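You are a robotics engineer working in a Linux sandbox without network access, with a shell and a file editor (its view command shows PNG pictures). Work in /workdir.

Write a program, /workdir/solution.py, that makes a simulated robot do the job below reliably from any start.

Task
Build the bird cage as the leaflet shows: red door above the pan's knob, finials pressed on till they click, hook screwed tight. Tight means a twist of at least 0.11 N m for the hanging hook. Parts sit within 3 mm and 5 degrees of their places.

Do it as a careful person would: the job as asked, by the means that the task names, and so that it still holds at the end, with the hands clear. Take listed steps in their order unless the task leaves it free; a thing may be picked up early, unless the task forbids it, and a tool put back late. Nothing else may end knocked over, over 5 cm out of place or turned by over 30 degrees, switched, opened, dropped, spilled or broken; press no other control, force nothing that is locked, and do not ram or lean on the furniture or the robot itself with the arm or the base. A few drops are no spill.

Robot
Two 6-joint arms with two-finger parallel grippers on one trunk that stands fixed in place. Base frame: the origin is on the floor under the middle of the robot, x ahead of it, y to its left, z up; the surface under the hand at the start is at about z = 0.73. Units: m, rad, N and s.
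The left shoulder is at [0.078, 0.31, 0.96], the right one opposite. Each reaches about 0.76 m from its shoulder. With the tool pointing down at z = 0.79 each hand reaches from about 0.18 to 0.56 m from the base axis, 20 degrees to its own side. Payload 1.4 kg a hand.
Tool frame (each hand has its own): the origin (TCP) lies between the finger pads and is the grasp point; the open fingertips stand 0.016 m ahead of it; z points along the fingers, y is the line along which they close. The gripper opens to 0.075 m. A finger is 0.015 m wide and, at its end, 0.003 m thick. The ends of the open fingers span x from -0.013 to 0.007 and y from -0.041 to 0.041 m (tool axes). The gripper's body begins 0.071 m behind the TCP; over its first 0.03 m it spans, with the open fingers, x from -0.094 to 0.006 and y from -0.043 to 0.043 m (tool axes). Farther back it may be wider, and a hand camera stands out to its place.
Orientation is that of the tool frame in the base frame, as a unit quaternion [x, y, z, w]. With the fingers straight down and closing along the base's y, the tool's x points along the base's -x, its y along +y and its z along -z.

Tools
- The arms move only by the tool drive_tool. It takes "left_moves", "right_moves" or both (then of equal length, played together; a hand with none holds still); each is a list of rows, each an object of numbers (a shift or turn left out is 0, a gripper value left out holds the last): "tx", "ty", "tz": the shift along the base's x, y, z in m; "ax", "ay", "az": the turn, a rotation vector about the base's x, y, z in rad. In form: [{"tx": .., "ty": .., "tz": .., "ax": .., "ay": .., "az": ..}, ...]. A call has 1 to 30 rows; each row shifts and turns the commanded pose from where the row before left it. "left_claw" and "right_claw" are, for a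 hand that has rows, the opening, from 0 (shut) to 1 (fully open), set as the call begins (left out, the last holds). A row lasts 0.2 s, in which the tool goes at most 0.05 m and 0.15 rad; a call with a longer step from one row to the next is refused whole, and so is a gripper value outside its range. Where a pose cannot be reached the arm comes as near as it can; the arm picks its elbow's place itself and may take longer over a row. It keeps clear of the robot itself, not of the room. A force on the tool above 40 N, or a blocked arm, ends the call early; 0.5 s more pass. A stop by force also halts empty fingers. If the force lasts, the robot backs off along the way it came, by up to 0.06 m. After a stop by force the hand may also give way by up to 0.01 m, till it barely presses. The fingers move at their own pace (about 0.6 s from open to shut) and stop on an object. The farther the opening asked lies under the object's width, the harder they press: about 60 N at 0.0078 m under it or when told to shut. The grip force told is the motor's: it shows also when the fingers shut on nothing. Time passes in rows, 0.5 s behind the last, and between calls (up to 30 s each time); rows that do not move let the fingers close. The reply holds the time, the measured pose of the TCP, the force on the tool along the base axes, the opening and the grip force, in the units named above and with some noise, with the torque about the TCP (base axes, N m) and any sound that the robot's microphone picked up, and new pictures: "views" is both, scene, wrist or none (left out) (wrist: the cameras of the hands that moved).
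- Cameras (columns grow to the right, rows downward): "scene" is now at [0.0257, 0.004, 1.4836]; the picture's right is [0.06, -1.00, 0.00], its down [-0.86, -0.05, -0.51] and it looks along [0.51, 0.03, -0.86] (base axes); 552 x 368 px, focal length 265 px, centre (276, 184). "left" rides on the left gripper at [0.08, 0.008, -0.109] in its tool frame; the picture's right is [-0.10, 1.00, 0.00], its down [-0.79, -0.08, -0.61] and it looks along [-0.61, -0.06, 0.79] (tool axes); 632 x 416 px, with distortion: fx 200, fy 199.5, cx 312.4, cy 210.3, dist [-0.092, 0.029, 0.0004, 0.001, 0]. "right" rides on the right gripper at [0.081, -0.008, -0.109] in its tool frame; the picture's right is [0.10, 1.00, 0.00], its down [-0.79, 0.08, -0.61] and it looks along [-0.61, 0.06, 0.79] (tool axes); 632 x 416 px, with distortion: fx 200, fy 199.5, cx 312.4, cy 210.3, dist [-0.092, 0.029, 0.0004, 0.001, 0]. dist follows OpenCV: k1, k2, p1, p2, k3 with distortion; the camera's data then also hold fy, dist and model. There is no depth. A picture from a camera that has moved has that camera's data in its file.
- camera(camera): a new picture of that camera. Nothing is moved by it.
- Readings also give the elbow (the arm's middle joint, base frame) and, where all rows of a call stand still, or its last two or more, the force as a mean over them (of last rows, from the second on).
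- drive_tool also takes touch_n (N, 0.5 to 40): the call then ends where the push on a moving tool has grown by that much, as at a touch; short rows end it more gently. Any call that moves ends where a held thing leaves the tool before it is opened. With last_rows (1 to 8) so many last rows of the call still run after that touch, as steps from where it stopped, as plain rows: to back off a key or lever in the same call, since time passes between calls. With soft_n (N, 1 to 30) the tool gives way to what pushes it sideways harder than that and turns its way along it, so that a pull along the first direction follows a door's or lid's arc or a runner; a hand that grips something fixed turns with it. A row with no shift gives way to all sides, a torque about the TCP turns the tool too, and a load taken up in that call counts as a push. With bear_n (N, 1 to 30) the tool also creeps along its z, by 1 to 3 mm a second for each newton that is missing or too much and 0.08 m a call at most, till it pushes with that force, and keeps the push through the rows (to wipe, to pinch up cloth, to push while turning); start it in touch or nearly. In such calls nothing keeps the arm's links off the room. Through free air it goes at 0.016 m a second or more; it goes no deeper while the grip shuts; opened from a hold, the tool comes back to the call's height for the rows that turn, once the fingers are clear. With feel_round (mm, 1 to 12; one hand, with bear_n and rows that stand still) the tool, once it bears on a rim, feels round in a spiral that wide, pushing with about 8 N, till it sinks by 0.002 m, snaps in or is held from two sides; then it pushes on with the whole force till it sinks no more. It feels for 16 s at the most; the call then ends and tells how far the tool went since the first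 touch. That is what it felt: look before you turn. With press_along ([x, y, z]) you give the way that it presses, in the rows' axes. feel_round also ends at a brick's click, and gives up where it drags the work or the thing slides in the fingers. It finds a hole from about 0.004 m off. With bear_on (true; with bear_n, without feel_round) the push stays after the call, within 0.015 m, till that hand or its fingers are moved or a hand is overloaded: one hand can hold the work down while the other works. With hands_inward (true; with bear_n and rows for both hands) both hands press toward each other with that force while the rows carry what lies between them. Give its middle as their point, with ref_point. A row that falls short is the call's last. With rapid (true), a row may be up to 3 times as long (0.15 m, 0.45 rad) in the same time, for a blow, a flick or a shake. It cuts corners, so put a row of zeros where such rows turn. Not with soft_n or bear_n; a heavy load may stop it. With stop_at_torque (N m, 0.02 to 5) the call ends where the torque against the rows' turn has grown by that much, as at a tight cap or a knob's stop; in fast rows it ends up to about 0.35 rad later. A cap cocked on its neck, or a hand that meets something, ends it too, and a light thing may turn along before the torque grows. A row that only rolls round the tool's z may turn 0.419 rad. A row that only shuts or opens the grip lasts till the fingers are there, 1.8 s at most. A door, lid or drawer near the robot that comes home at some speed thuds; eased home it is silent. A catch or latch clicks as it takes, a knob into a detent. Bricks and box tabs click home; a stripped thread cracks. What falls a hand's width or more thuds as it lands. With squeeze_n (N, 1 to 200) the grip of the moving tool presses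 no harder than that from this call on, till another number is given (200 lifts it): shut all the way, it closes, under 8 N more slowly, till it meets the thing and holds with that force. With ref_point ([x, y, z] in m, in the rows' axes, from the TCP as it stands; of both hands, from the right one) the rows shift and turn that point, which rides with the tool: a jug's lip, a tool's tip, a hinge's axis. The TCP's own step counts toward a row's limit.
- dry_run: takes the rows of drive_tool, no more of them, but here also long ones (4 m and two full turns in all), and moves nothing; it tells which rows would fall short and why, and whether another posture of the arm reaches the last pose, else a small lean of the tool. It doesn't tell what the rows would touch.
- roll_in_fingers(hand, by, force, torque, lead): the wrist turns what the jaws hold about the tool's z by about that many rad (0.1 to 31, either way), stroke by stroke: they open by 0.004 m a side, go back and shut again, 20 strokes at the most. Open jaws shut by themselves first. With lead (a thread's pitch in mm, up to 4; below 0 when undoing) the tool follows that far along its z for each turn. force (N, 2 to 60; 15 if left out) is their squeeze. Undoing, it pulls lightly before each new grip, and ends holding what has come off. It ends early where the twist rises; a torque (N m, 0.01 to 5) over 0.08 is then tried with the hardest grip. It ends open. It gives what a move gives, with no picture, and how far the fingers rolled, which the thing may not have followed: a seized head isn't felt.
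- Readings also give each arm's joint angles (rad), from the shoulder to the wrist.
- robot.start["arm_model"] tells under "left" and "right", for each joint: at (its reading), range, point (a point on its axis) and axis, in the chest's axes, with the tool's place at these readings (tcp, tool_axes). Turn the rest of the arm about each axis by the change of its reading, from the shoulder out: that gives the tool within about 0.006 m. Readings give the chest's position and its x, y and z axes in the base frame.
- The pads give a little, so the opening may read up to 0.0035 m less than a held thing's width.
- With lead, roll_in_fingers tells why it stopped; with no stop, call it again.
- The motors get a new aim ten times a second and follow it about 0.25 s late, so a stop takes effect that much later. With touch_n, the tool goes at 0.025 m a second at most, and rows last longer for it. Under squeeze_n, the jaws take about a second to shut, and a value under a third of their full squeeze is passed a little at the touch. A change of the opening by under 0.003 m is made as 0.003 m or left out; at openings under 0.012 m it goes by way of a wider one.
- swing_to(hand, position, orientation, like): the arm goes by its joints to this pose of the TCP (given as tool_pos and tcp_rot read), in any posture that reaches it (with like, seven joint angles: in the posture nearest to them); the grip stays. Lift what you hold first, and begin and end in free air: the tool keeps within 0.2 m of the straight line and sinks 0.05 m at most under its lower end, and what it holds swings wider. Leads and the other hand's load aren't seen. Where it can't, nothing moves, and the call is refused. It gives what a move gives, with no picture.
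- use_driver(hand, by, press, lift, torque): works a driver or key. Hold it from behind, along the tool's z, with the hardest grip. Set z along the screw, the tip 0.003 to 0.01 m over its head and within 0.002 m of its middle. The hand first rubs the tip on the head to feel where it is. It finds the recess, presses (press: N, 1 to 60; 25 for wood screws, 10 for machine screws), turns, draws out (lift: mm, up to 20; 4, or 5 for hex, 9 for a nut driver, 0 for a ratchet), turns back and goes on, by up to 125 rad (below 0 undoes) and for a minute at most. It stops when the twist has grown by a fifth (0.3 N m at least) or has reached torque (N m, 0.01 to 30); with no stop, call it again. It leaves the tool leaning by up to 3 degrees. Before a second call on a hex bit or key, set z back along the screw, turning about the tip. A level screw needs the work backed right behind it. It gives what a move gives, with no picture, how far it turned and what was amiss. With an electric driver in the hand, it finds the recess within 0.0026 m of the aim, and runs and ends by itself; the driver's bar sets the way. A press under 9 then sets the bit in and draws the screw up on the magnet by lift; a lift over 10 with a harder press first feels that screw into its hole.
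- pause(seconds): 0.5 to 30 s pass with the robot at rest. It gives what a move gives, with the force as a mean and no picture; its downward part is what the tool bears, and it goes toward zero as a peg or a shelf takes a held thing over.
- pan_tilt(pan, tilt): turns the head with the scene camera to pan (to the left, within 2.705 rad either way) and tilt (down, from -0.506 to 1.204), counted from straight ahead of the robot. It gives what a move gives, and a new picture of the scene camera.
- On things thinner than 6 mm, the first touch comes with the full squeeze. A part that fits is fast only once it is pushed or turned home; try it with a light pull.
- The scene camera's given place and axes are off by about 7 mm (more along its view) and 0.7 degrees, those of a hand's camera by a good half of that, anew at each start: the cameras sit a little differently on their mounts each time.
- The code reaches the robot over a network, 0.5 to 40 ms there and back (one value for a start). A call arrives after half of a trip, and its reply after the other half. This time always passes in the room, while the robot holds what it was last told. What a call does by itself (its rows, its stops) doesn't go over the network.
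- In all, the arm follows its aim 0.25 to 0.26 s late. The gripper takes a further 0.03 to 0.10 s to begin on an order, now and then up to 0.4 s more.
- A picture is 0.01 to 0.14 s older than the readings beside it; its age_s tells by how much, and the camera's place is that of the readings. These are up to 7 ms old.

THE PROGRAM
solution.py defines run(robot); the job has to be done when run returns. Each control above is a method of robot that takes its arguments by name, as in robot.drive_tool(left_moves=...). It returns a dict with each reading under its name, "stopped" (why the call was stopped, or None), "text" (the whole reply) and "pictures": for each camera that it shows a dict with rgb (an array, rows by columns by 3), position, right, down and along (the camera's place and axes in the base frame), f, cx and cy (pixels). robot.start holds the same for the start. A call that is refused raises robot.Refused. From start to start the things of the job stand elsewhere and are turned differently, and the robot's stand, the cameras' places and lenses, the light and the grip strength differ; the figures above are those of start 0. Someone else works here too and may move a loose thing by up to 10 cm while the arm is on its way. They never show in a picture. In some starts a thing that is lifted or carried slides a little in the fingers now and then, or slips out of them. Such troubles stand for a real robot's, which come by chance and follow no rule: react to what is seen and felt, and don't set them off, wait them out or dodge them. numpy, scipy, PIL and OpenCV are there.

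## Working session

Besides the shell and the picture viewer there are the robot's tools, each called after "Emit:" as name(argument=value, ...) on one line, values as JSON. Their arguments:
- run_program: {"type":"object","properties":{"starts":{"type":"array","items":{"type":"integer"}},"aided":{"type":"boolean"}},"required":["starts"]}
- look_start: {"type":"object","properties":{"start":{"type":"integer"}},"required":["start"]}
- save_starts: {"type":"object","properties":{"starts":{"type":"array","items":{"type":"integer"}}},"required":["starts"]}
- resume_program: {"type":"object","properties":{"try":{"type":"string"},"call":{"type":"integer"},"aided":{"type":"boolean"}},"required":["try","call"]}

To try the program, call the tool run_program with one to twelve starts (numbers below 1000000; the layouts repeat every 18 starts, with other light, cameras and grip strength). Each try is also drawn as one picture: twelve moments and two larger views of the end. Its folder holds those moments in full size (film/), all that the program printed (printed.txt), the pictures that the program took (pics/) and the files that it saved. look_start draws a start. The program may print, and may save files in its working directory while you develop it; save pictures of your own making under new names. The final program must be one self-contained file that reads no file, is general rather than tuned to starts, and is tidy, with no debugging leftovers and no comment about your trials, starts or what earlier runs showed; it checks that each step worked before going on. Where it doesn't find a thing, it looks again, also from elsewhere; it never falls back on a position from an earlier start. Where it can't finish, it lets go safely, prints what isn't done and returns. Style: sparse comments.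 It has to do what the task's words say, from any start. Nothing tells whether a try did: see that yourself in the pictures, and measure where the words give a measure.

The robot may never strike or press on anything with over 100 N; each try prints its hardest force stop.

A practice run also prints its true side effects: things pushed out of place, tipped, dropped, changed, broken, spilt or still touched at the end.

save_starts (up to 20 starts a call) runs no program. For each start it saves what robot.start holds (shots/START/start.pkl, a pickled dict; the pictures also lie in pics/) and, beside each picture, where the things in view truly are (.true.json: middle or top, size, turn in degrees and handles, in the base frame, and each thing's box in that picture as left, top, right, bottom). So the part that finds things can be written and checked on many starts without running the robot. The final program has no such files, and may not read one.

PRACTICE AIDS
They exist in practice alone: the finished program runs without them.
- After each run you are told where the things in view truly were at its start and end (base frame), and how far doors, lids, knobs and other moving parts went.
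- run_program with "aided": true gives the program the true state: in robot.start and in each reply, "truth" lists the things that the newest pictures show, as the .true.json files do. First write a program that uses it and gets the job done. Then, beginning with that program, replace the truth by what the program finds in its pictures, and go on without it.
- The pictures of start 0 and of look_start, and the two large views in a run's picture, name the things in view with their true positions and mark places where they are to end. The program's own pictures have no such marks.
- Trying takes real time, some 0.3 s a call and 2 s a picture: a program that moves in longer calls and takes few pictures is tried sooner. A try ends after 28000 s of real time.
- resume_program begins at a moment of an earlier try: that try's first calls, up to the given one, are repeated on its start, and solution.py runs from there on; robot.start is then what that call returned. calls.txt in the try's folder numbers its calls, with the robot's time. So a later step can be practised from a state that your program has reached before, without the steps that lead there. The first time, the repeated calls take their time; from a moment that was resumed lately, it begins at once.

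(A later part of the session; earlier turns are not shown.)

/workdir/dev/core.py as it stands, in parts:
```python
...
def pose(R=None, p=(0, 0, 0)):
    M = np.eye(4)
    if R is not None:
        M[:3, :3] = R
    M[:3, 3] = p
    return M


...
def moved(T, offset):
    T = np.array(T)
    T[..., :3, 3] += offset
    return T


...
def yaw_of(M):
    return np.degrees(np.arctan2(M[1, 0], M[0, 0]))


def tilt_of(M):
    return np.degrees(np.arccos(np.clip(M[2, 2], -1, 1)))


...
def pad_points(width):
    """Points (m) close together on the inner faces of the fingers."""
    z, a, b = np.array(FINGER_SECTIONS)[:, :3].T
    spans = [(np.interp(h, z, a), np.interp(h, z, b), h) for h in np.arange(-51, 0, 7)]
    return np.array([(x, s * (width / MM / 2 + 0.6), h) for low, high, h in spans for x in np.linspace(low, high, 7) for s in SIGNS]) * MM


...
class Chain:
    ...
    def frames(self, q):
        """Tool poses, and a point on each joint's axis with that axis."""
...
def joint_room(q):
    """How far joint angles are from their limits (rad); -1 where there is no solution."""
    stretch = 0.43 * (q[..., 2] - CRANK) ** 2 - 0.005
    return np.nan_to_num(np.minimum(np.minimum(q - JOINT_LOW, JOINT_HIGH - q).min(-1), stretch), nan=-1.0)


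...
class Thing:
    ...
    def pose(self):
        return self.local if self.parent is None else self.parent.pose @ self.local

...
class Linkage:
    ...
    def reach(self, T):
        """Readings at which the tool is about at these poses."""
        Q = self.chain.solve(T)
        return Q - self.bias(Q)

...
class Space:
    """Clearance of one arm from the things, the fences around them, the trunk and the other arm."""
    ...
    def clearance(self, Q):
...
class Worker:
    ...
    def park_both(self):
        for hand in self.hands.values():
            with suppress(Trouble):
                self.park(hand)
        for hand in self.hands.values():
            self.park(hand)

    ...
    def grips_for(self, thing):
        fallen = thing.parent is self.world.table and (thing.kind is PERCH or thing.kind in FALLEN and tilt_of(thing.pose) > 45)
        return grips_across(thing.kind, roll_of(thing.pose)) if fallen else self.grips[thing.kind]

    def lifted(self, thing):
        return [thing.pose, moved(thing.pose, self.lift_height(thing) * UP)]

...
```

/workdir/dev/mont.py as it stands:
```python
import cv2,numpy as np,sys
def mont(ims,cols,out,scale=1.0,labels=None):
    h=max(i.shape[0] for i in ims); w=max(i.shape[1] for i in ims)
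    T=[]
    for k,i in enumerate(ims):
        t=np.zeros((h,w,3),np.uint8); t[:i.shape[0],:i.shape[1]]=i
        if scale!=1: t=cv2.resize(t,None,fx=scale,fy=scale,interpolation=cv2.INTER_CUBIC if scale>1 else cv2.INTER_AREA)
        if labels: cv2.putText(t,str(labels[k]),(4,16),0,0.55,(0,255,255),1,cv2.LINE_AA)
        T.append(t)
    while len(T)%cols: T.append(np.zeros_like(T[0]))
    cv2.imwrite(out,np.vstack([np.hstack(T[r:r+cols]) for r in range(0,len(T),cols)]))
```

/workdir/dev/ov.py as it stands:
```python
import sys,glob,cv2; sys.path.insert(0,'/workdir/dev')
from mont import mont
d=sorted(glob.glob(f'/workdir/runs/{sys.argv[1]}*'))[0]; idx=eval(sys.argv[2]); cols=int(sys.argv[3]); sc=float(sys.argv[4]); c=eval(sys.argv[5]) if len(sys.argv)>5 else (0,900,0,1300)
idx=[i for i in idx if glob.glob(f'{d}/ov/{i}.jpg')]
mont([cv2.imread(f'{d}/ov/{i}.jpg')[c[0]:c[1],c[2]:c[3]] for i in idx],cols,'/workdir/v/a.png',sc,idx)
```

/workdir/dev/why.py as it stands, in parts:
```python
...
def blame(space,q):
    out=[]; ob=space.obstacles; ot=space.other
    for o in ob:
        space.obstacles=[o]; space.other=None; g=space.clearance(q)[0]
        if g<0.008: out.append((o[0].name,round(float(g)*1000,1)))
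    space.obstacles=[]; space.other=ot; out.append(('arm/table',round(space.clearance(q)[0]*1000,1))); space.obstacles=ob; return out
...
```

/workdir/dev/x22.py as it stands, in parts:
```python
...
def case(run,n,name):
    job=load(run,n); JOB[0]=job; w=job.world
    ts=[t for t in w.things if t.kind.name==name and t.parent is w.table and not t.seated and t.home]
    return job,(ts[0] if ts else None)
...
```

```bash
cd /workdir && cat src/i_grip.py src/g_plan.py
```

```text
# ---------------------------------------------------------------- ways to hold each part

CUP_SQUEEZE = 24


class Grips:
    """Tool poses in the frame of a part that is turned by 'rest'.

    Sizes in mm: the fingertips go one of the 'depths' below the spot between the pads."""

    def __init__(self, kind, spots, tilts, best_tilt, depths, width, lift, entry, gap=8, squeeze=200, flat=True, rest=rz(0)):
        self.width, self.opening = width * MM, (width + 2 * gap) * MM
        self.lift, self.entry, self.squeeze, self.flat = lift * MM, entry * MM, squeeze, flat
        balls, found = hand_balls(self.opening), []
        for spot, azimuths in spots:
            for azimuth, tilt, depth in product(azimuths, tilts, np.atleast_1d(depths)):
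                s, c = np.sin(np.radians(tilt)), np.cos(np.radians(tilt))
                bite = (depth - 5.2 * abs(s)) / (c + 0.37 * abs(s))
                frame = at(*spot) @ pose(rest.T @ rz(azimuth))
                G = frame @ pose(ry(-tilt) @ DOWN) @ at(0.37 * bite - 1, 0, bite - 16)
                away = unit(rest[2] - G[:3, 2])
                room = min((kind.distance(apply(G, balls[:, :3]) + d * away) - balls[:, 3]).min() for d in (0, 0.02, 0.04))
                if room > 0.0004 and (kind is not HOOK or kind.distance(apply(G, pad_points(self.width))).min() > 0):
                    found.append((G, frame, away, 0.003 * abs(tilt - best_tilt) + 0.01 * (np.max(depths) - depth) + 0.001 * np.hypot(*spot[:2])))
        self.poses, self.frames, self.aways, self.costs = (np.array(a) for a in zip(*found))


def make_grips():
    around, ends, square = range(0, 360, 15), (0, 180), (0, 90, 180, 270)
    panel = dict(tilts=(15, 25, 35, 45, 55, 65), best_tilt=35, depths=(15, 23), width=5.8, lift=36, entry=125.5, gap=9)
    grips = {
        BASE: Grips(BASE, [((90 * s, y, 43), (90, 270)) for s in SIGNS for y in (-40, 0, 40)] + [((0, 71 * s, 36), ends) for s in SIGNS],
                    (0, 15, 30, 45, 55), 30, 5, 25, 0, 0),
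        PAN: Grips(PAN, [((x, -72.5, 13.4), ends) for x in (-45, -30, 30, 45)], (0, 10, 20, 30, 40, 50), 20, 8, 5.5, 45, 0, gap=7),
        GRATE: Grips(GRATE, [((40 * s, 0, 12.5), around) for s in SIGNS], (0, 15, 30, 45), 20, 5, 41.4, 45, 10.6, gap=7, flat=False),
        CUP: Grips(CUP, [((0, 0, 27), around)], (0, 15, 30, 45), 25, 12, 36, 45, 9, gap=7, squeeze=CUP_SQUEEZE, flat=False),
        POST: Grips(POST, [((0, 0, z), square) for z in (130, 150)], (20, 30, 40, 50, 60), 45, 16, 21.4, 48, 31.5, gap=7),
        PERCH: Grips(PERCH, [((x, 0, 0), ends) for x in (-20, 0, 20)], (10, 15, 20, 30, 40), 15, 7.5, 9.8, 40, 52, gap=7),
        ROOF: Grips(ROOF, [((0, 0, 42), around)], (0, 15, 30, 45), 25, 8, 27.8, 45, 21.5, flat=False),
        FINIAL: Grips(FINIAL, [((0, 0, 10), around)], (10, 20, 30, 40, 50), 15, 5.5, 17.8, 35, 13.5, gap=7, flat=False),
        HOOK: Grips(HOOK, [((0, 0, 10.5), (0, 180, -15, 15, 165, 195, -30, 30, 150, 210))], (20, 30, 40, 0), 25, 6, 26, 35, 11, gap=10,
                    flat=False),
    }
    for kind in (SHORT, LONG, DOOR):
        stiles = [((s * (kind.high[0] / MM - 5), 0, 100), [90 + 90 * s]) for s in SIGNS]
        grips[kind] = Grips(kind, [((x, 0, 132), ends) for x in (-50, -36, -24, -12, 0, 12, 24, 36, 50)] + stiles, **panel)
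    return grips


def grips_across(kind, roll):
    """Grips for a part that lies on its side, rolled so far about its axis."""
    if kind is PERCH:
        return Grips(kind, [((x, 0, 0), (0, 180)) for x in range(-75, 76, 25)], range(-30, 51, 10), 15, 3.3, 9.8, 40, 52, gap=7)
    heights, depth, width = {CUP: ([17], 8, 34.5), FINIAL: ([8], 5.5, 17.8), HOOK: ([9], 7, 26), POST: (range(50, 161, 25), 7, 21.4)}[kind]
    return Grips(kind, [((0, 0, z), (0, 180)) for z in heights], range(-50, 51, 5), 0, depth, width, 45, 0,
                 squeeze=CUP_SQUEEZE if kind is CUP else 200, rest=ry(90) @ rz(roll))


class Choice:
    """One hand, one grip and one of the equivalent seats."""

    def __init__(self, hand, grips, index, seat, score):
        self.hand, self.grips, self.seat, self.score = hand, grips, seat, score
        self.pose, self.frame, self.away = grips.poses[index], grips.frames[index], grips.aways[index]

    @cached_property
    def balls(self):
        """Centres and radii of balls that cover the hand as it comes to the part."""
        balls = hand_balls(self.grips.opening)
        return np.concatenate([apply(moved(self.pose, d * self.away), balls[:, :3]) for d in (0, 0.025)]), np.tile(balls[:, 3], 2)

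    def leaves_room(self, other):
        (P, r), (Q, s) = self.balls, other.balls
        return (cdist(P, Q) - r[:, None] - s - (0.02 + self.hand.world.berth) * (s > 0)).min() > 0.008

    def has_slid(self, thing):
        return (np.abs(untwist(thing.local @ self.pose)) > spread(5, 5, 5, 5, 5, 5)).any()

    def as_held(self, thing):
        """This grip alone, as the part now sits in it."""
        grips, G = copy(self.grips), inv(thing.local) if self.has_slid(thing) else self.pose
        grips.poses, grips.frames, grips.aways, grips.costs = (np.array([a]) for a in (G, self.frame, self.away, 0))
        return grips


def choices(hand, thing, grips, sources, targets, push=0.0, enough=20):
    """Grips for carrying a part through some poses, the best first.

    'sources' are the poses of the part where it is taken, from its resting place on. 'targets' lists
    (seat, poses) in the same way for every place it may go to, from the final pose outward.
    A hand that holds the part already is left with its grip."""
    least_room, least_gap = 0.03, 0.0008
    if hand.held is thing and not sources:
        grips, least_room, least_gap = hand.choice.as_held(thing), 0, 1e-5

    def postures(poses):
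        T = np.array([X @ grips.poses for X in poses])
        away = grips.aways @ poses[0][:3, :3].T
        return hand.arm.reach(np.r_[T, [moved(T[0], d * away) for d in (0.02, 0.05)]])

    skip = [t for t in hand.world.things if t.rides_on(thing)]
    space = Space(hand.world, hand.arm, grips.opening, skip, pad_points(grips.width), alone=True)
    taking = postures(sources) if sources else None
    leaving = [postures(poses) for _, poses in targets]
    room = np.array([joint_room(np.r_[Q, Q[:1] + hand.arm.chain.torques(Q[:1], -push * UP) / STIFFNESS]).min(0) for Q in leaving])
    if sources:
        room = np.minimum(room, joint_room(taking).min(0))
    rough = np.where(room > least_room, np.minimum(room, 0.25) - grips.costs, -np.inf)
    found, gaps = [], {}
    for target, index in zip(*np.unravel_index(np.argsort(-rough, axis=None), rough.shape)):
        if len(found) >= enough or not np.isfinite(rough[target, index]):
            break
        if index not in gaps:
            gaps[index] = space.clearance(taking[:, index]).min() if sources else FAR
        if gaps[index] > least_gap:
            both = np.array([gaps[index], space.clearance(leaving[target][:, index]).min()])
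            if both.min() > least_gap:
                score = rough[target, index] + 0.15 * np.log(np.minimum(both, 0.012) / 0.012).sum()
                found.append(Choice(hand, grips, index, targets[target][0], score))
    return sorted(found, key=lambda c: -c.score)


def choose(hands, *task, **options):
    return max((c for hand in hands for c in choices(hand, *task, **options)[:1]), key=lambda c: c.score, default=None)


def choose_relay(firsts, seconds, thing):
    """One of the first grips, one of the second and a pose at which a part can change from the one to the other; or None."""
    places = np.array([pose(rz(yaw), (x, y, z - thing.kind.high[2])) for x in (0.3, 0.35, 0.4, 0.45, 0.5) for y in (-0.06, 0, 0.06)
                       for z in (0.9, 1.0, 1.06, 1.12) for yaw in range(0, 360, 15)])
    world, found = thing.world, []

    @cache
    def postures(c):
        Q = c.hand.arm.reach(np.array([moved(places @ c.pose, d * places[:, :3, :3] @ c.away) for d in (0, 0.025, 0.05)]))
        return Q, joint_room(Q).min(0)

    free = np.array([room_for(apply(X, thing.kind.points[::3]), world.things, thing) > 0.035 for X in places])
    pairs = sorted(product(firsts, seconds), key=lambda pair: -pair[0].score - pair[1].score)
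    for a, b in islice((pair for pair in pairs if pair[0].leaves_room(pair[1])), 150):
        room = np.minimum(postures(a)[1], postures(b)[1]) * free
        score = np.minimum(room, 0.25) + a.score + b.score - 0.2 * places[:, 2, 3]
        found += [(score[k], a, b, k) for k in np.argsort(-score)[:60] if room[k] > 0.05]
    for _, a, b, k in sorted(found, key=lambda f: -f[0])[:3000]:
        Qa, Qb, opening = postures(a)[0][:, k], postures(b)[0][:, k], a.grips.opening
        if Space(world, a.hand.arm, opening, [thing], NO_POINTS, alone=True).clearance(Qa[0])[0] > 0.035:
            taking = Space(world, b.hand.arm, opening, [thing], NO_POINTS, alone=True)
            if taking.clearance(Qb).min() > 0.03:
                taking.avoid(a.hand.arm, Qa[0], opening)
                if taking.clearance(Qb).min() > 0.008:
                    return a, b, places[k]
    return None


# ---------------------------------------------------------------- keeping clear

FAR = 0.04
NO_POINTS = np.zeros((0, 3))
JOINT_SPAN = np.array([0.5, 0.45, 0.4, 0.25, 0.2, 0.12])
TRUNK = Kind('trunk', box(0, 1, 0, 1, 0, 1, ANY), [(-300, 172, -450, 450, 0, 930), (-100, 80, -60, 60, 900, 1600)], 1)


def link_balls(points):
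    """Balls along the upper arm, forearm and wrist; points as Chain.frames gives them."""
    S, E, P, W = (points[..., k, :] for k in (1, 2, 3, 4))
    centres = [S + t * (E - S) for t in (0.1, 0.4, 0.7, 1)] + [E + t * (P - E) for t in (0.25, 0.5, 0.75, 1)] + [W]
    return np.stack(centres, -2), np.array([0.06, 0.06, 0.06, 0.06, 0.055, 0.05, 0.05, 0.05, 0.047])


def load_points(world, arm):
    """Points on whatever a hand carries, in the tool frame."""
    loads = [apply(inv(arm.pose) @ t.pose, t.kind.points) for t in world.things if t.rides_on(arm)]
    return np.concatenate(loads + [NO_POINTS])


def gaps_to(P, things, itself):
    """Distance of each point, up to FAR, from all things but one."""
    gaps = np.full(len(P), FAR)
    for other in things:
        if other is not itself:
            local = apply(inv(other.pose), P)
            near = np.maximum(other.kind.low - local, local - other.kind.high).max(1) < gaps
            gaps[near] = np.minimum(gaps[near], other.kind.distance(local[near]))
    return gaps


def room_for(P, things, itself):
    return gaps_to(P, things, itself).min()


class Space:
    """Clearance of one arm from the things, the fences around them, the trunk and the other arm."""

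    def __init__(self, world, arm, width, skip=(), load=None, alone=False):
        self.arm, self.floor, self.berth = arm, inv(world.table.pose)[2], world.berth
        obstacles = [(t.kind, t.pose) for t in world.things if t not in skip and not t.rides_on(arm)]
        obstacles += [(kind, EYE) for kind in world.fences] + [(TRUNK, shift(world.berth, 0, world.berth))]
        self.obstacles = [(kind, inv(M), bounds(apply(M, list(product(*zip(kind.low, kind.high)))))) for kind, M in obstacles]
        load = load_points(world, arm) if load is None else load
        self.balls = np.r_[hand_balls(width), np.c_[load, np.zeros(len(load))]]
        self.other = None
        if not alone:
            other = next(a for a in world.arms.values() if a is not arm)
            self.avoid(other, other.q, other.width)

    def avoid(self, other, q, width):
        T, points, _ = other.chain.frames(other.true_joints(q))
        hand, (links, radii) = hand_balls(width), link_balls(points)
        radii = np.r_[hand[:, 3], radii]
        self.other = np.r_[apply(T, hand[:, :3]), links], radii + (0.02 + self.berth) * (radii > 0)

    def clearance(self, Q):
        Q = np.atleast_2d(Q)
        T, points, _ = self.arm.chain.frames(Q + self.arm.bias(Q))
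        links, link_radii = link_balls(points)
        P = np.concatenate([self.balls[:, :3] @ T[:, :3, :3].transpose(0, 2, 1) + T[:, None, :3, 3], links[:, 3:]], 1)
        radius = np.tile(np.r_[self.balls[:, 3], link_radii[3:]], len(Q))
        P = P.reshape(-1, 3)
        gap = np.minimum(P @ self.floor[:3] + self.floor[3] - radius, FAR)
        columns = P.T.copy()

        def close_to(low, high):
            return np.flatnonzero(np.maximum(low[:, None] - columns, columns - high[:, None]).max(0) < gap + radius)

        for kind, M, limits in self.obstacles:
            if len(near := close_to(*limits)):
                gap[near] = np.minimum(gap[near], kind.distance(apply(M, P[near])) - radius[near])
        if self.other is not None:
            centres, radii = self.other
            near = close_to(*bounds(np.r_[centres - radii[:, None], centres + radii[:, None]]))
            for part in np.array_split(near, len(near) // 4000 + 1):
                gap[part] = np.minimum(gap[part], (cdist(P[part], centres) - radii).min(1) - radius[part])
        return gap.reshape(len(Q), -1).min(1)

    def path(self, start, goal, margin=0.022):
        """Postures that lead from start to goal, by a roadmap whose edges are checked only when needed."""
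        ends = np.array([start, goal])
        tight, widening = self.clearance(ends) - 0.002, 0.15

        def free(Q):
            away = np.linalg.norm((Q[:, None] - ends) * JOINT_SPAN, axis=2)
            return self.clearance(Q) >= np.minimum((tight + widening * away).min(1), margin)

        def edge_free(a, b):
            Q = np.linspace(a, b, 3 + int(np.linalg.norm((b - a) * JOINT_SPAN) / 0.012))
            return free(Q[2::4] if len(Q) > 8 else Q[1:2]).all() and free(Q).all()

        def shortened(Q):
            k = next(k for k in range(len(Q) - 1, 0, -1) if k == 1 or edge_free(Q[0], Q[k]))
            return [Q[k]] + (shortened(Q[k:]) if k < len(Q) - 1 else [])

        if edge_free(start, goal):
            return [goal]
        rng = np.random.default_rng(0)
        exits = [self.arm.reach(moved(T, d * unit(up * UP - back * T[:3, 2] * (1, 1, flat))))
                 for T in (self.arm.chain.tool(self.arm.true_joints(q)) for q in ends)
                 for d in (0.03, 0.06, 0.1) for up, back, flat in ((1, 0, 1), (1, 1, 1), (0, 1, 1), (0.01, 1, 0))]
        for count, size, widening, power in ((150, 0.6, 0.15, 1), (200, 0.6, 0.03, 2), (500, 1.0, 0.03, 3), (1200, 1.6, 0.015, 3)):
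            mix = np.clip(rng.uniform(-0.5, 1.5, (count, 1)), 0, 1)
            T = self.arm.chain.tool(start + mix * (goal - start))
            T[:, :3, 3] += size * rng.normal((-0.03, 0, 0.13), (0.07, 0.07, 0.1), (count, 3))
            T[:, :3, :3] = Rotation.from_rotvec(size * rng.normal(0, 0.3, (count, 3))).as_matrix() @ T[:, :3, :3]
            Q = np.r_[exits, np.clip(self.arm.chain.solve(T), JOINT_LOW + 0.1, JOINT_HIGH - 0.1)]
            Q = Q[joint_room(Q) > 0]
            Q = np.r_[ends, Q[free(Q)]]
            cost, checked = cdist(Q * JOINT_SPAN, Q * JOINT_SPAN) ** power + 0.05 ** power, set()
            for _ in range(count // 3):
                total, before = dijkstra(cost, indices=0, return_predecessors=True)
                if not np.isfinite(total[1]):
                    break
                route = [1]
                while route[0]:
                    route.insert(0, before[route[0]])
                for a, b in zip(route, route[1:]):
                    if (a, b) not in checked and not edge_free(Q[a], Q[b]):
                        cost[a, b] = cost[b, a] = np.inf
                        break
                    checked.add((a, b))
                else:
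                    return shortened(Q[route])
        return None


class Floor:
    """Where the base can be slid to between the other things, on a grid of places and turns."""

    CELL = 0.002

    def __init__(self, world, base, front, ignored=()):
        free = np.ones((500, 500), np.uint8)
        obstacles = [(t.kind, t.pose) for t in world.things if not (t.rides_on(base) or t in ignored or t.in_hand)]
        for kind, M in obstacles + [(kind, EYE) for kind in world.fences]:
            for centre, half in zip(kind.centres, kind.halves):
                cv2.fillConvexPoly(free, cv2.convexHull(self.cells(apply(M, centre + half * list(product(SIGNS, repeat=3))))), 0)
        self.field = cv2.distanceTransform(free, cv2.DIST_L2, 5) * self.CELL
        points = np.concatenate([apply(inv(base.pose) @ t.pose, t.kind.points) for t in world.things if t.rides_on(base)])
        hull = cv2.convexHull(points[:, :2].astype(np.float32))[:, 0]
        rim = [np.linspace(a, b, 2 + int(np.linalg.norm(b - a) / 0.012)) for a, b in zip(hull, np.roll(hull, 1, 0))]
        self.rim, self.front, self.here = np.pad(np.concatenate(rim), ((0, 0), (0, 1))), front, base.pose

    def cells(self, P):
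        return np.clip(np.rint((P[..., :2] + (0, 0.5)) / self.CELL), 0, 499).astype(np.int32)

    def room(self, P):
        """Least distance of some points from the other things."""
        column, line = np.moveaxis(self.cells(P), -1, 0)
        return self.field[line, column].min(-1)

    def gap(self, B):
        overhang = self.front - 0.015 - apply(B, QUARTERS * BASE.high)[:, 0].min()
        return min(self.room(apply(B, self.rim)), -overhang)

    def explore(self):
        """Poses that the base can reach with some room around it, as (effort, node), the easiest first."""
        x, y, z = self.here[:3, 3]
        xs, ys = np.arange(37, 70) / 100, np.arange(-20, 26) / 100
        places = np.stack(np.meshgrid(xs, ys, [z], indexing='ij'), -1).reshape(-1, 1, 3)
        turns, gaps = np.arange(0, 360, 7.5), []
        for yaw in turns:
            nearest = places[:, 0, 0] + (QUARTERS * BASE.high @ rz(yaw).T)[:, 0].min()
            gaps.append(np.minimum(self.room(places + self.rim @ rz(yaw).T), nearest + 0.015 - self.front))
        self.nodes = np.array([(*place[0], yaw) for yaw in turns for place in places])
        self.gaps = np.concatenate(gaps)
        index = np.arange(len(self.nodes)).reshape(len(turns), len(xs), len(ys))
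        start = index[round(yaw_of(self.here) / 7.5) % len(turns), np.abs(xs - x).argmin(), np.abs(ys - y).argmin()]
        pairs = [(index, np.roll(index, 1, 0)), (index[:, 1:], index[:, :-1]), (index[..., 1:], index[..., :-1])]
        a, b = np.concatenate([np.reshape(pair, (2, -1)) for pair in pairs], 1)
        gap = np.minimum(self.gaps[a], self.gaps[b])
        keep = gap >= min(0.002, self.gaps[start])
        graph = coo_matrix((1 + (0.012 / np.maximum(gap[keep], 0.001)) ** 2, (a[keep], b[keep])), (index.size,) * 2)
        effort, self.before = dijkstra(graph, False, start, return_predecessors=True)
        return [(effort[k], k) for k in np.argsort(effort) if effort[k] < 3000 and self.gaps[k] > 0.012]

    def pose(self, node):
        return pose(rz(self.nodes[node, 3]), self.nodes[node, :3])

    def route(self, node):
        """Poses at short intervals along a straightened way to a node."""
        path = [node]
        while self.before[path[0]] >= 0:
            path.insert(0, self.before[path[0]])
        route = [self.here]
        while len(path) > 1 or len(route) == 1:
            for k in range(len(path) - 1, -1, -1):
                way = [between(route[-1], self.pose(path[k]), t) for t in np.linspace(0, 1, k + 3)[1:]]
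                if k <= 1 or min(map(self.gap, way)) >= min(self.gaps[path[:k + 1]].min(), 0.014) - 0.002:
                    break
            count = steps_between(route[-1], way[-1], 0.04, 0.27)
            route, path = route + [between(route[-1], way[-1], (i + 1) / count) for i in range(count)], path[k:]
        return route[1:]
```

```bash
cd /workdir && cat dev/why.py dev/x22.py; python3 dev/ov.py 026_start79 "[515,517]" 2 0.6 && cp v/a.png v/b.png && python3 dev/ov.py 026_start82 "[406,408]" 2 0.6
```

```text
import sys; sys.path.insert(0,'/workdir/dev')
from dry import *
import io,contextlib
def blame(space,q):
    out=[]; ob=space.obstacles; ot=space.other
    for o in ob:
        space.obstacles=[o]; space.other=None; g=space.clearance(q)[0]
        if g<0.008: out.append((o[0].name,round(float(g)*1000,1)))
    space.obstacles=[]; space.other=ot; out.append(('arm/table',round(space.clearance(q)[0]*1000,1))); space.obstacles=ob; return out
_path=Space.path
def path(self,a,b,**k):
    r=_path(self,a,b,**k)
    if r is None: print('NO PATH',self.arm.side,'from',self.arm.chain.tool(a)[:3,3]*1000,np.round(a,2).tolist(),blame(self,a),'to',self.arm.chain.tool(b)[:3,3]*1000,np.round(b,2).tolist(),blame(self,b),file=sys.stderr)
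    return r
Space.path=path
if __name__=='__main__':
  for s in eval(sys.argv[1]):
    job=load('fake',s); out=[]; core.log=lambda *a:out.append(a)
    try:
        with contextlib.redirect_stdout(io.StringIO()): go(job)
    except Trouble as e:
        print(s,job.k,e,[a for a in out if a[0]=='fit'][-1],[f.name for f in traceback.extract_tb(e.__traceback__)][2:])
        open(f'/workdir/runs/fake/ck/{100+s}.pkl','wb').write(Dump.dumps((job,0,'fail')))
"""Replays the states in which a dropped part could not be taken."""
from why import *
def search(self,thing):
    self.park_both(); thing.local=settled(thing.kind,thing.local); thing.astray=False
Job.search=search
def cases(pat):
    for f in sorted(glob.glob('/workdir/runs/%s/trace.txt'%pat)):
        seen=False
        for l in open(f):
            m=re.match(r'\[(\d+)\] TROUBLE (?:the (\w+) cannot be stood up|no grip takes the (\w+))',l)
            if m and not seen: seen=True; yield f.split('/')[3],int(m[1]),m[2] or m[3]
            if 'RESULT' in l: seen=False
def case(run,n,name):
    job=load(run,n); JOB[0]=job; w=job.world
    ts=[t for t in w.things if t.kind.name==name and t.parent is w.table and not t.seated and t.home]
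    return job,(ts[0] if ts else None)
if __name__=='__main__':
  for run,n,name in list(cases(sys.argv[1]))[int(sys.argv[2])::2]:
    job,t=case(run,n,name); w=job.world
    if t is None: continue
    P=apply(t.pose,t.kind.points); near=sorted((round(room_for(P,[o],t)*1000),o.kind.name) for o in w.things if o is not t)[:2]
    head=(run,n,name,np.round(t.pose[:3,3]*1000).astype(int),'t%.0f'%tilt_of(t.pose),near,'fence %.0f'%(1000*min(f.distance(P).min() for f in w.fences)))
    out=[]; core.log=lambda *a:out.append(a); t0=time.time()
    X=pose(None,(0.33,-0.2 if t.kind not in (PERCH,POST) else 0.2,0.85))
    try:
        with contextlib.redirect_stdout(io.StringIO()): job.fetch(t,[(None,[X@T,moved(X@T,.03*UP)]) for T in HEADINGS[::3]])
        r='ok'
    except Trouble as e: r='FAIL %s'%e
    print(*head,r,'%.0fs'%(time.time()-t0),*[f'{a[2][0]}{a[3]}' if a[0]=='fit' else 'relay' for a in out if a[0] in('fit','relay')],flush=True)
```

View /workdir/v/b.png

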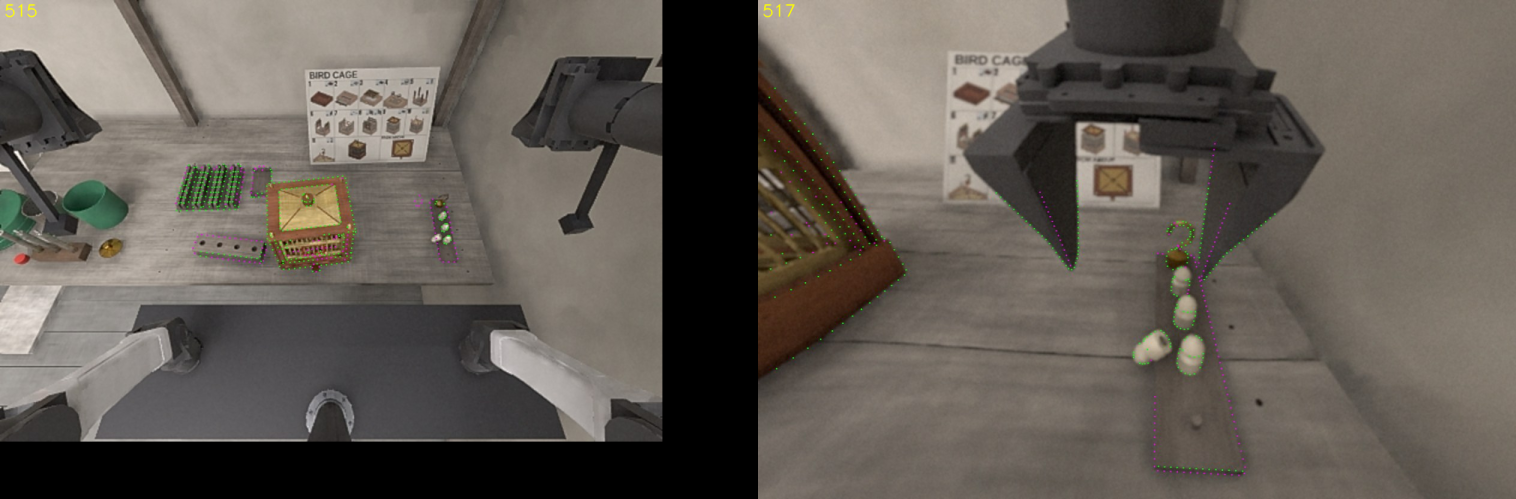

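View /workdir/v/a.png

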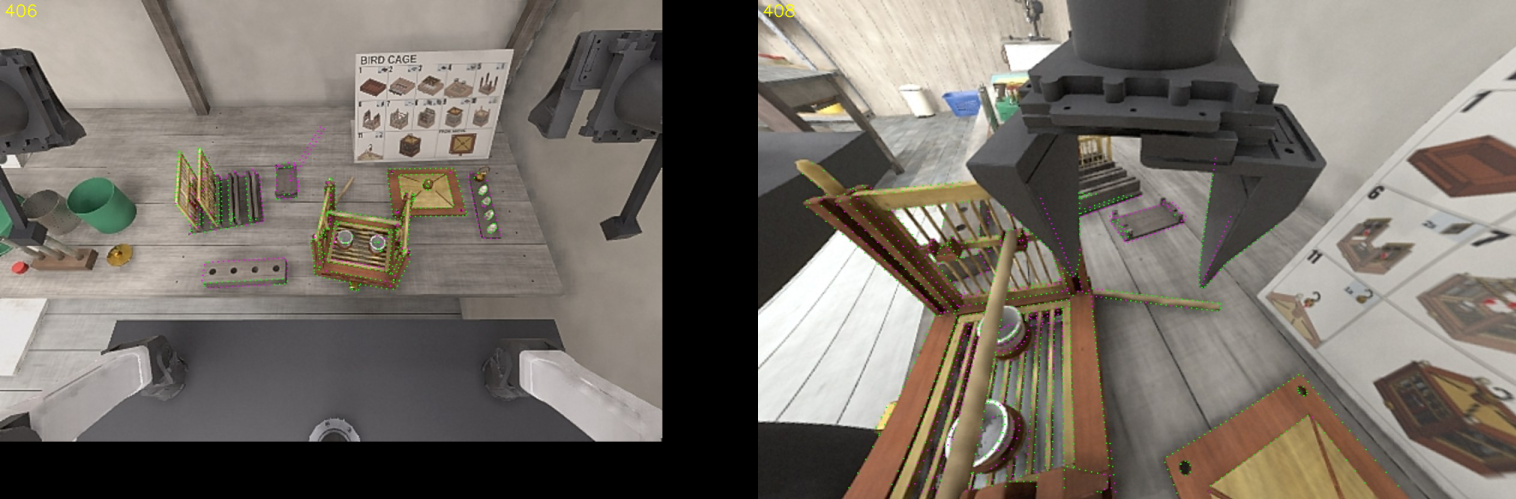

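```bash
cd /workdir && cat > dev/x24.py <<'EOF'
from x22 import *
from collections import Counter
job,t=case(sys.argv[1],int(sys.argv[2]),sys.argv[3]); w=job.world
job.park_both()
print(t.pose[:3,3]*1000, tilt_of(t.pose), yaw_of(t.pose), 'front',job.front)
for f in w.fences: print('fence',np.round((f.centres-f.halves)*1000).astype(int).tolist()[:2],np.round((f.centres+f.halves)*1000).astype(int).tolist()[:2])
g=job.grips_for(t)
for hand in job.hands.values():
    src=job.lifted(t)
    T=np.array([X@g.poses for X in src]); away=g.aways@src[0][:3,:3].T
    Q=hand.arm.reach(np.r_[T,[moved(T[0],d*away) for d in (0.02,0.05)]])
    room=joint_room(Q).min(0)
    print(hand.side,len(room),'reachable',(room>0.03).sum())
    space=Space(w,hand.arm,g.opening,[t],pad_points(g.width),alone=True)
    res=[]
    for i in np.flatnonzero(room>0.03):
        c=space.clearance(Q[:,i]); k=c.argmin()
        res.append((round(c.min()*1000,1),i,np.round(g.frames[i][:3,3]*1000).tolist(),'tilt %.0f'%(180-tilt_of(T[0,i])),k,blame(space,Q[k,i])))
    for r in sorted(res,key=lambda r:-r[0])[:8]: print('  ',*r)
EOF
cd dev; export OMP_NUM_THREADS=1; python3 x24.py 026_start82 409 perch 2>&1 | sed 's/np.float64//g' | cut -c1-220; python3 x24.py 026_start79 518 finial 2>&1 | sed 's/np.float64//g'| cut -c1-220
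```

```text
[530.6  -1.5 729.8] 0.7094993924954168 151.05451507196267 front 0.2715158304045644
fence [[0, -1000, 0]] [[1000, -554, 2000]]
fence [[0, 477, 0], [0, 502, 0]] [[1000, 1000, 780], [1000, 1000, 900]]
fence [[667, -364, 0], [685, -364, 0]] [[1200, 94, 790], [1200, 94, 850]]
fence [[831, -1000, 0]] [[1200, 1000, 2000]]
left 124 reachable 25
   -2.5 67 [0.0, 0.0, 0.0] tilt 19 1 [('post', -2.5), ('short panel', 7.8), ('arm/table', (40.0))]
   -3.6 50 [-25.0, 0.0, 0.0] tilt 29 1 [('post', -3.6), ('short panel', 4.2), ('arm/table', (40.0))]
   -4.1 102 [50.0, 0.0, 0.0] tilt 9 3 [('post', -4.1), ('arm/table', (40.0))]
   -10.0 122 [75.0, 0.0, 0.0] tilt 39 0 [('roof', 1.6), ('base', 0.0), ('grate', 1.6), ('pan', 1.6), ('post block', 1.6), ('post', 1.6), ('post', -10.0), ('post', 1.6), ('post', 1.6), ('rack', 1.6), ('short panel', -10.0
   -10.0 123 [75.0, 0.0, 0.0] tilt 49 0 [('roof', 1.6), ('base', 0.0), ('grate', 1.6), ('pan', 1.6), ('post block', 0.8), ('post', 1.6), ('post', -10.0), ('post', 1.6), ('post', 1.6), ('rack', 1.6), ('short panel', -10.0
   -10.3 85 [25.0, 0.0, 0.0] tilt 19 0 [('roof', 1.6), ('base', 1.6), ('grate', 1.6), ('pan', 1.6), ('post block', 1.6), ('post', 1.6), ('post', -10.3), ('post', 1.6), ('post', 1.6), ('rack', 1.6), ('short panel', 1.6), 
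   -11.4 106 [50.0, 0.0, 0.0] tilt 49 0 [('roof', 1.6), ('base', 0.0), ('grate', 1.6), ('pan', 1.6), ('post block', 1.6), ('post', 1.6), ('post', -11.4), ('post', 1.6), ('post', 1.6), ('rack', 1.6), ('short panel', -10.0
   -11.7 32 [-50.0, 0.0, 0.0] tilt 29 1 [('post', -11.7), ('short panel', 0.2), ('arm/table', (40.0))]
right 124 reachable 36
   -9.2 33 [-50.0, 0.0, 0.0] tilt 39 0 [('roof', 1.5), ('base', -9.2), ('grate', 1.5), ('pan', 1.5), ('post block', 1.5), ('post', 1.5), ('post', -8.1), ('post', 1.5), ('post', 1.5), ('rack', 1.5), ('short panel', -0.2),
   -10.0 71 [25.0, 0.0, 0.0] tilt 29 0 [('roof', 1.9), ('base', -10.0), ('grate', 1.9), ('pan', 1.9), ('post block', 1.9), ('post', 1.9), ('post', -10.0), ('post', 1.9), ('post', 1.9), ('rack', 1.9), ('short panel', -10.
   -10.0 89 [50.0, 0.0, 0.0] tilt 29 0 [('roof', 1.9), ('base', -6.8), ('grate', 1.9), ('pan', 1.9), ('post block', 1.9), ('post', 1.9), ('post', -10.0), ('post', 1.9), ('post', -8.3), ('rack', 1.9), ('short panel', -9.9
   -10.0 90 [50.0, 0.0, 0.0] tilt 19 0 [('roof', 2.0), ('base', 0.0), ('grate', 2.0), ('pan', 2.0), ('post block', 2.0), ('post', 2.0), ('post', -10.0), ('post', 2.0), ('post', 2.0), ('rack', 2.0), ('short panel', -10.0)
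   -10.0 108 [75.0, 0.0, 0.0] tilt 19 0 [('roof', 2.0), ('base', 0.0), ('grate', 2.0), ('pan', 2.0), ('post block', 2.0), ('post', 2.0), ('post', -7.6), ('post', 2.0), ('post', 2.0), ('rack', 2.0), ('short panel', -10.0)
   -10.0 109 [75.0, 0.0, 0.0] tilt 9 0 [('roof', 1.9), ('base', 0.0), ('grate', 1.9), ('pan', 1.9), ('post block', 1.9), ('post', 1.9), ('post', -10.0), ('post', 1.9), ('post', 1.9), ('rack', 1.9), ('short panel', -10.0)
   -10.0 122 [75.0, 0.0, 0.0] tilt 39 0 [('roof', 1.6), ('base', 0.0), ('grate', 1.6), ('pan', 1.6), ('post block', 1.6), ('post', 1.6), ('post', -10.0), ('post', 1.6), ('post', 1.6), ('rack', 1.6), ('short panel', -10.0
   -10.0 123 [75.0, 0.0, 0.0] tilt 49 0 [('roof', 1.5), ('base', 0.0), ('grate', 1.5), ('pan', 1.5), ('post block', 0.8), ('post', 1.5), ('post', -10.0), ('post', 1.5), ('post', 1.5), ('rack', 1.5), ('short panel', -10.0
[ 395.3 -339.6  735.7] 88.1906646070523 143.0895033104532 front 0.2944505743910817
fence [[0, -1000, 0]] [[1000, -472, 2000]]
fence [[0, 546, 0], [0, 571, 0]] [[1000, 1000, 780], [1000, 1000, 900]]
fence [[670, -261, 0], [688, -261, 0]] [[1200, 177, 790], [1200, 177, 850]]
fence [[854, -1000, 0]] [[1200, 1000, 2000]]
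left 42 reachable 0
right 42 reachable 17
   0.0 28 [0.0, 0.0, 8.0] tilt 17 0 [('roof', 4.0), ('base', 4.0), ('grate', 4.0), ('pan', 4.0), ('post block', 4.0), ('post', 4.0), ('post', 4.0), ('post', 4.0), ('post', 4.0), ('rack', 4.0), ('short panel', 4.0), ('sho
   0.0 29 [0.0, 0.0, 8.0] tilt 12 0 [('roof', 3.8), ('base', 3.8), ('grate', 3.8), ('pan', 3.8), ('post block', 3.8), ('post', 3.8), ('post', 3.8), ('post', 3.8), ('post', 3.8), ('rack', 3.8), ('short panel', 3.8), ('sho
   0.0 30 [0.0, 0.0, 8.0] tilt 7 0 [('roof', 3.5), ('base', 3.5), ('grate', 3.5), ('pan', 3.5), ('post block', 3.5), ('post', 3.5), ('post', 3.5), ('post', 3.5), ('post', 3.5), ('rack', 3.5), ('short panel', 3.5), ('shor
   0.0 31 [0.0, 0.0, 8.0] tilt 2 0 [('roof', 3.2), ('base', 3.2), ('grate', 3.2), ('pan', 3.2), ('post block', 3.2), ('post', 3.2), ('post', 3.2), ('post', 3.2), ('post', 3.2), ('rack', 3.2), ('short panel', 3.2), ('shor
   0.0 32 [0.0, 0.0, 8.0] tilt 3 0 [('roof', 3.4), ('base', 3.4), ('grate', 3.4), ('pan', 3.4), ('post block', 3.4), ('post', 3.4), ('post', 3.4), ('post', 3.4), ('post', 3.4), ('rack', 3.4), ('short panel', 3.4), ('shor
   0.0 33 [0.0, 0.0, 8.0] tilt 8 0 [('roof', 3.4), ('base', 3.4), ('grate', 3.4), ('pan', 3.4), ('post block', 3.4), ('post', 3.4), ('post', 3.4), ('post', 3.4), ('post', 3.4), ('rack', 3.4), ('short panel', 3.4), ('shor
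   0.0 34 [0.0, 0.0, 8.0] tilt 13 0 [('roof', 3.4), ('base', 3.4), ('grate', 3.4), ('pan', 3.4), ('post block', 3.4), ('post', 3.4), ('post', 3.4), ('post', 3.4), ('post', 3.4), ('rack', 3.4), ('short panel', 3.4), ('sho
   0.0 35 [0.0, 0.0, 8.0] tilt 18 0 [('roof', 3.4), ('base', 3.4), ('grate', 3.4), ('pan', 3.4), ('post block', 3.4), ('post', 3.4), ('post', 3.4), ('post', 3.4), ('post', 3.4), ('rack', 3.4), ('short panel', 3.4), ('sho
```

```bash
cd /workdir && cat dev/x18.py dev/dry.py dev/exp.py; grep -n "def settled" -A22 src/b_parts.py; grep -n "^FALLEN" -A6 src/b_parts.py; grep -n "def hand_balls" -B2 -A28 src/d_arm.py src/b_parts.py | cut -d- -f3- | head -60
```

```text
"""Dry runs with a fallen part."""
import sys; sys.path.insert(0,'/workdir/dev')
from why import *
def search(self,thing):
    self.park_both(); thing.local=settled(thing.kind,thing.local); thing.astray=False
Job.search=search
STEP={'CUP':6,'POST':8,'PERCH':14,'FINIAL':19,'HOOK':23,'ROOF':18,'GRATE':5}
name=sys.argv[1]; kind=KINDS[name]
for s in eval(sys.argv[2]):
    f=f'/workdir/runs/fake/ck/{1000*STEP[name]+s}.pkl'
    core.log=lambda *a:None
    if not os.path.exists(f):
        job=load('fake',s)
        with contextlib.redirect_stdout(io.StringIO()): go(job,STEP[name])
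        open(f,'wb').write(Dump.dumps((job,0,'x')))
    for rep in range(int(sys.argv[3])):
        job=load('fake',1000*STEP[name]+s); rng=np.random.default_rng(100*s+rep); w=job.world; JOB[0]=job
        t=min([t for t in w.of_kind(kind) if not t.seated],key=lambda t:abs(t.pose[1,3])); a,b=t.pose[:2,3],job.one(BASE).pose[:2,3]
        Rs=[R for R in FALLEN.get(kind,[rz(0)]) if tilt_of(R)>45] or [rz(0)]; R=Rs[rng.integers(len(Rs))]
        for _ in range(3000):
            p=a+(b-a)*rng.uniform(0,.6)+rng.normal(0,.04,2); X=pose(rz(rng.uniform(0,360)),(*p,0))@resting(kind,R); P=apply(w.table.pose@X,kind.points)
            if room_for(P,w.things,t)>0.003 and P[:,0].min()>job.front-.02 and w.fences[2].distance(P).min()>0: break
        t.parent,t.local,t.home=w.table,X,(w.table,X); out=[]; core.log=lambda *a:out.append(a); t0=time.time(); room=room_for(P,w.things,t); fr=min(f.distance(P).min() for f in w.fences)
        try:
            with contextlib.redirect_stdout(io.StringIO()): go(job,STEP[name]+1)
            r='ok'
        except Trouble as e: r='FAIL %s'%e; open(f'/workdir/runs/fake/ck/{100+s}.pkl','wb').write(Dump.dumps((job,0,'fail')))
        print(s,rep,np.round(p*1000).astype(int),'t%.0f room %.0f %.0f'%(tilt_of(X),room*1000,fr*1000),r,'%.0fs'%(time.time()-t0),*[f'{a[2][0]}{a[3]}' if a[0]=='fit' else 'relay' for a in out if a[0] in('fit','relay')],flush=True)
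"""Offline: run steps from a checkpoint against a kinematic stand-in (no pictures)."""
import sys,os; sys.path.insert(0,'/workdir/dev')
import build; src=build.source()
if src!=open('/workdir/dev/core.py').read(): open('/workdir/dev/core.py','w').write(src)
os.makedirs('/tmp/dry',exist_ok=True); os.chdir('/tmp/dry')
import harness; from harness import *
def load(run,n):
    job,S['n'],tag=Load.loads(open(glob.glob(f'/workdir/runs/{run}*')[0]+f'/ck/{n}.pkl','rb').read()); job.grips=make_grips(); fixup(job); return job
import glob
core.log=lambda *a:print(*a) if not str(a[0]).startswith('  ') else None
core.checkpoint=lambda *a:None
def follow(self,Q,pauses=(),trust=1,push=None,width=None,**k):
    self.goal=np.array(Q[-1]); self.arm.q=self.goal.copy(); S['rows']=S.get('rows',0)+len(Q)
    if width is not None: self.arm.width=width
    self.rig.heard='heard: snap'
    return not('stop_at_torque' in k and JOB[0].one(HOOK).local[2,3]<.0475)
def drive(self,rows,width=None,**k):
    self.torque=np.array([0,0,.3]); self.rig.heard='heard: snap'
    if width is not None:
        self.arm.width=width
        if width==0:
            t=min(self.world.things,key=lambda t:(t.kind not in JOB[0].grips,t.kind.distance(apply(inv(t.pose),self.pose[None,:3,3]))[0]))
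            self.arm.width=JOB[0].grips[t.kind].width
    return True
JOB=[None]
def look(self,*w):
    for t in self.world.things: t.fit,t.points=1,50
def tell_apart(self,pic):
    for t in self.undecided(): t.votes[t.kind,t.turned]+=20
    core.log('told')
Job.tell_apart=tell_apart; Job.notice_changes=lambda s:None
Hand.follow=follow; Hand.drive=drive; Hand.look=look
def go(job,stop=99):
    JOB[0]=job
    for k,(name,step) in enumerate(job.steps()):
        if k<job.k or k>=stop: continue
        t=time.time(); S['rows']=0; step(); job.k=k+1; print('-- step',k,'%.1fs'%(time.time()-t),'rows',S['rows'])
if __name__=='__main__': go(load(sys.argv[1],int(sys.argv[2])))
exec(open('/workdir/dev/drops.py').read(),globals())
def experiment(job):
    steps=list(job.steps())
    def do(name,f):
        try: job.attempt(f); log('RESULT',name,'ok')
        except Trouble as e:
            log('RESULT',name,'FAILED',e); job.give_up()
            for t in job.world.things:
                if t.astray or (t.parent is job.world.table and t.home and t.kind not in (BASE,PAN)): t.astray=False; t.seated=True
        checkpoint(job,name)
    for k in range(6): job.k=k; job.attempt(steps[k][1])
    for k,kind in ((6,CUP),(7,CUP),(8,POST)):
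        PENDING[:]=[kind]; job.k=k; do(kind.name,steps[k][1])
    def move(t):
        def f():
            X=pose(None,(0.33,-0.2 if t.kind is not PERCH else 0.2,0.85))
            c=job.fetch(t,[(None,[X@T,moved(X@T,.03*UP)]) for T in HEADINGS[::3]])
            if t.home[0] is job.world.table: job.put_back(c.hand)
        return f
    for t in job.world.of_kind(FINIAL)[:2]+job.world.of_kind(HOOK)+job.world.of_kind(PERCH)[:1]:
        PENDING[:]=[t.kind]; do(t.kind.name,move(t))
160:def settled(kind, X):
161-    """The pose of rest on the ground that is nearest to X."""
162-    change = min((tilt_of(R) - tilt_of(X) for R in FALLEN.get(kind, [EYE])), key=abs)
163-    R = rot(np.radians(change) * unit(np.cross(UP, X[:3, 2]))) @ X[:3, :3]
164-    return moved(resting(kind, R), (X - resting(kind, X[:3, :3]))[:3, 3] * (1, 1, 0))
165-
166-
167-# What stands in each holder, and how loosely
168-CONTENTS = {
169-    BLOCK: [(POST, at(x, 0, 5.8), spread(0.7, 0.7, 0.4, 0.7, 0.7, 5)) for x in (-78, -26, 26, 78)],
170-    RACK: [(kind, at(0, 52.2 * (i - 1.5), 7.7), spread(3, 0.6, 0.3, 1.5, 0.2, 0.4)) for i, kind in enumerate((SHORT, SHORT, LONG, DOOR))],
171-    REST: [(PERCH, at(0, y, 20.6), spread(3, 0.7, 0.5, 0.01, 0.3, 0.5)) for y in (-20, 20)],
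172-    STRIP: [(FINIAL, at(x, 0, 7), spread(3, 3, 0.3, 0.3, 0.3, 0.01)) for x in (-88, -46, -4, 38)]
173-    + [(HOOK, at(86, 0, 7, -90), spread(3, 3, 0.3, 0.3, 0.3, 15))],
174-}
175-
176-
177-# ---------------------------------------------------------------- the hand (tool frame, mm)
178-
179-# Sections of a finger: z, from x, to x, thickness, share of that thickness at the back
180-FINGER_SECTIONS = ((-51.3, -47.6, 7.1, 23.3, 0.3), (-11.7, -26.8, 6.8, 7.3, 0.4), (12, -9.2, 7.5, 2.4, 0.7), (15.9, -4, 6.2, 2.5, 0.7))
181-FINGER_RINGS = np.array([[(a, 0.6, z), (b, 0.6, z), (b, 0.6 + t, z), (a, 0.6 + k * t, z)] for z, a, b, t, k in FINGER_SECTIONS])
182-OPEN_WIDTH = 0.075
150:FALLEN = {CUP: [rz(0), ry(85), ry(180)], FINIAL: [rz(0), ry(90)], POST: [ry(90)],
151-          HOOK: [rz(0)] + [ry(90) @ rz(roll) for roll in (-85, -45, 45, 85)]}
152-
153-
154-def resting(kind, R):
155-    """Pose of a part that is turned by R and lies on the ground, with its middle over the origin."""
156-    low, high = bounds(kind.mesh.quads.reshape(-1, 3) @ R.T)

@cache
src/b_parts.py:205:def hand_balls(width):
    """Centres and radii (m) of balls that cover the hand."""
    rings = [a + (b - a) * t for a, b, n in zip(FINGER_RINGS, FINGER_RINGS[1:], (3, 3, 1)) for t in np.arange(n) / n]
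    rings += [FINGER_RINGS[-1], np.array([(-58, 0.6, -66), (13, 0.6, -66), (13, 24, -66), (-58, 18, -66)])]
    skin = [r[i] + (r[j] - r[i]) * t for r in rings for i, j in ((0, 1), (3, 2)) for t in np.linspace(0, 1, 2 + int((r[1, 0] - r[0, 0]) / 14))]
    skin = np.c_[np.array(skin) + (0, width / MM / 2, 0), np.zeros(len(skin))]
    balls = [(x, y, -80, 10) for x in np.linspace(-85, 0, 5) for y in np.linspace(-36, 36, 5)]
    balls += [(x, y, -68, 10) for x in (-42, -20, 2) for y in (-14, 14)]
    balls += [(-44.5, 0, z, 36) for z in (-112, -140, -168)]
    balls += [(84, 0, -114, 22)] + [(x, 0, -132 + 0.2 * x, 12) for x in (0, 20, 40, 60)]
    return np.r_[skin, skin * (1, -1, 1, 1), balls] * MM
```

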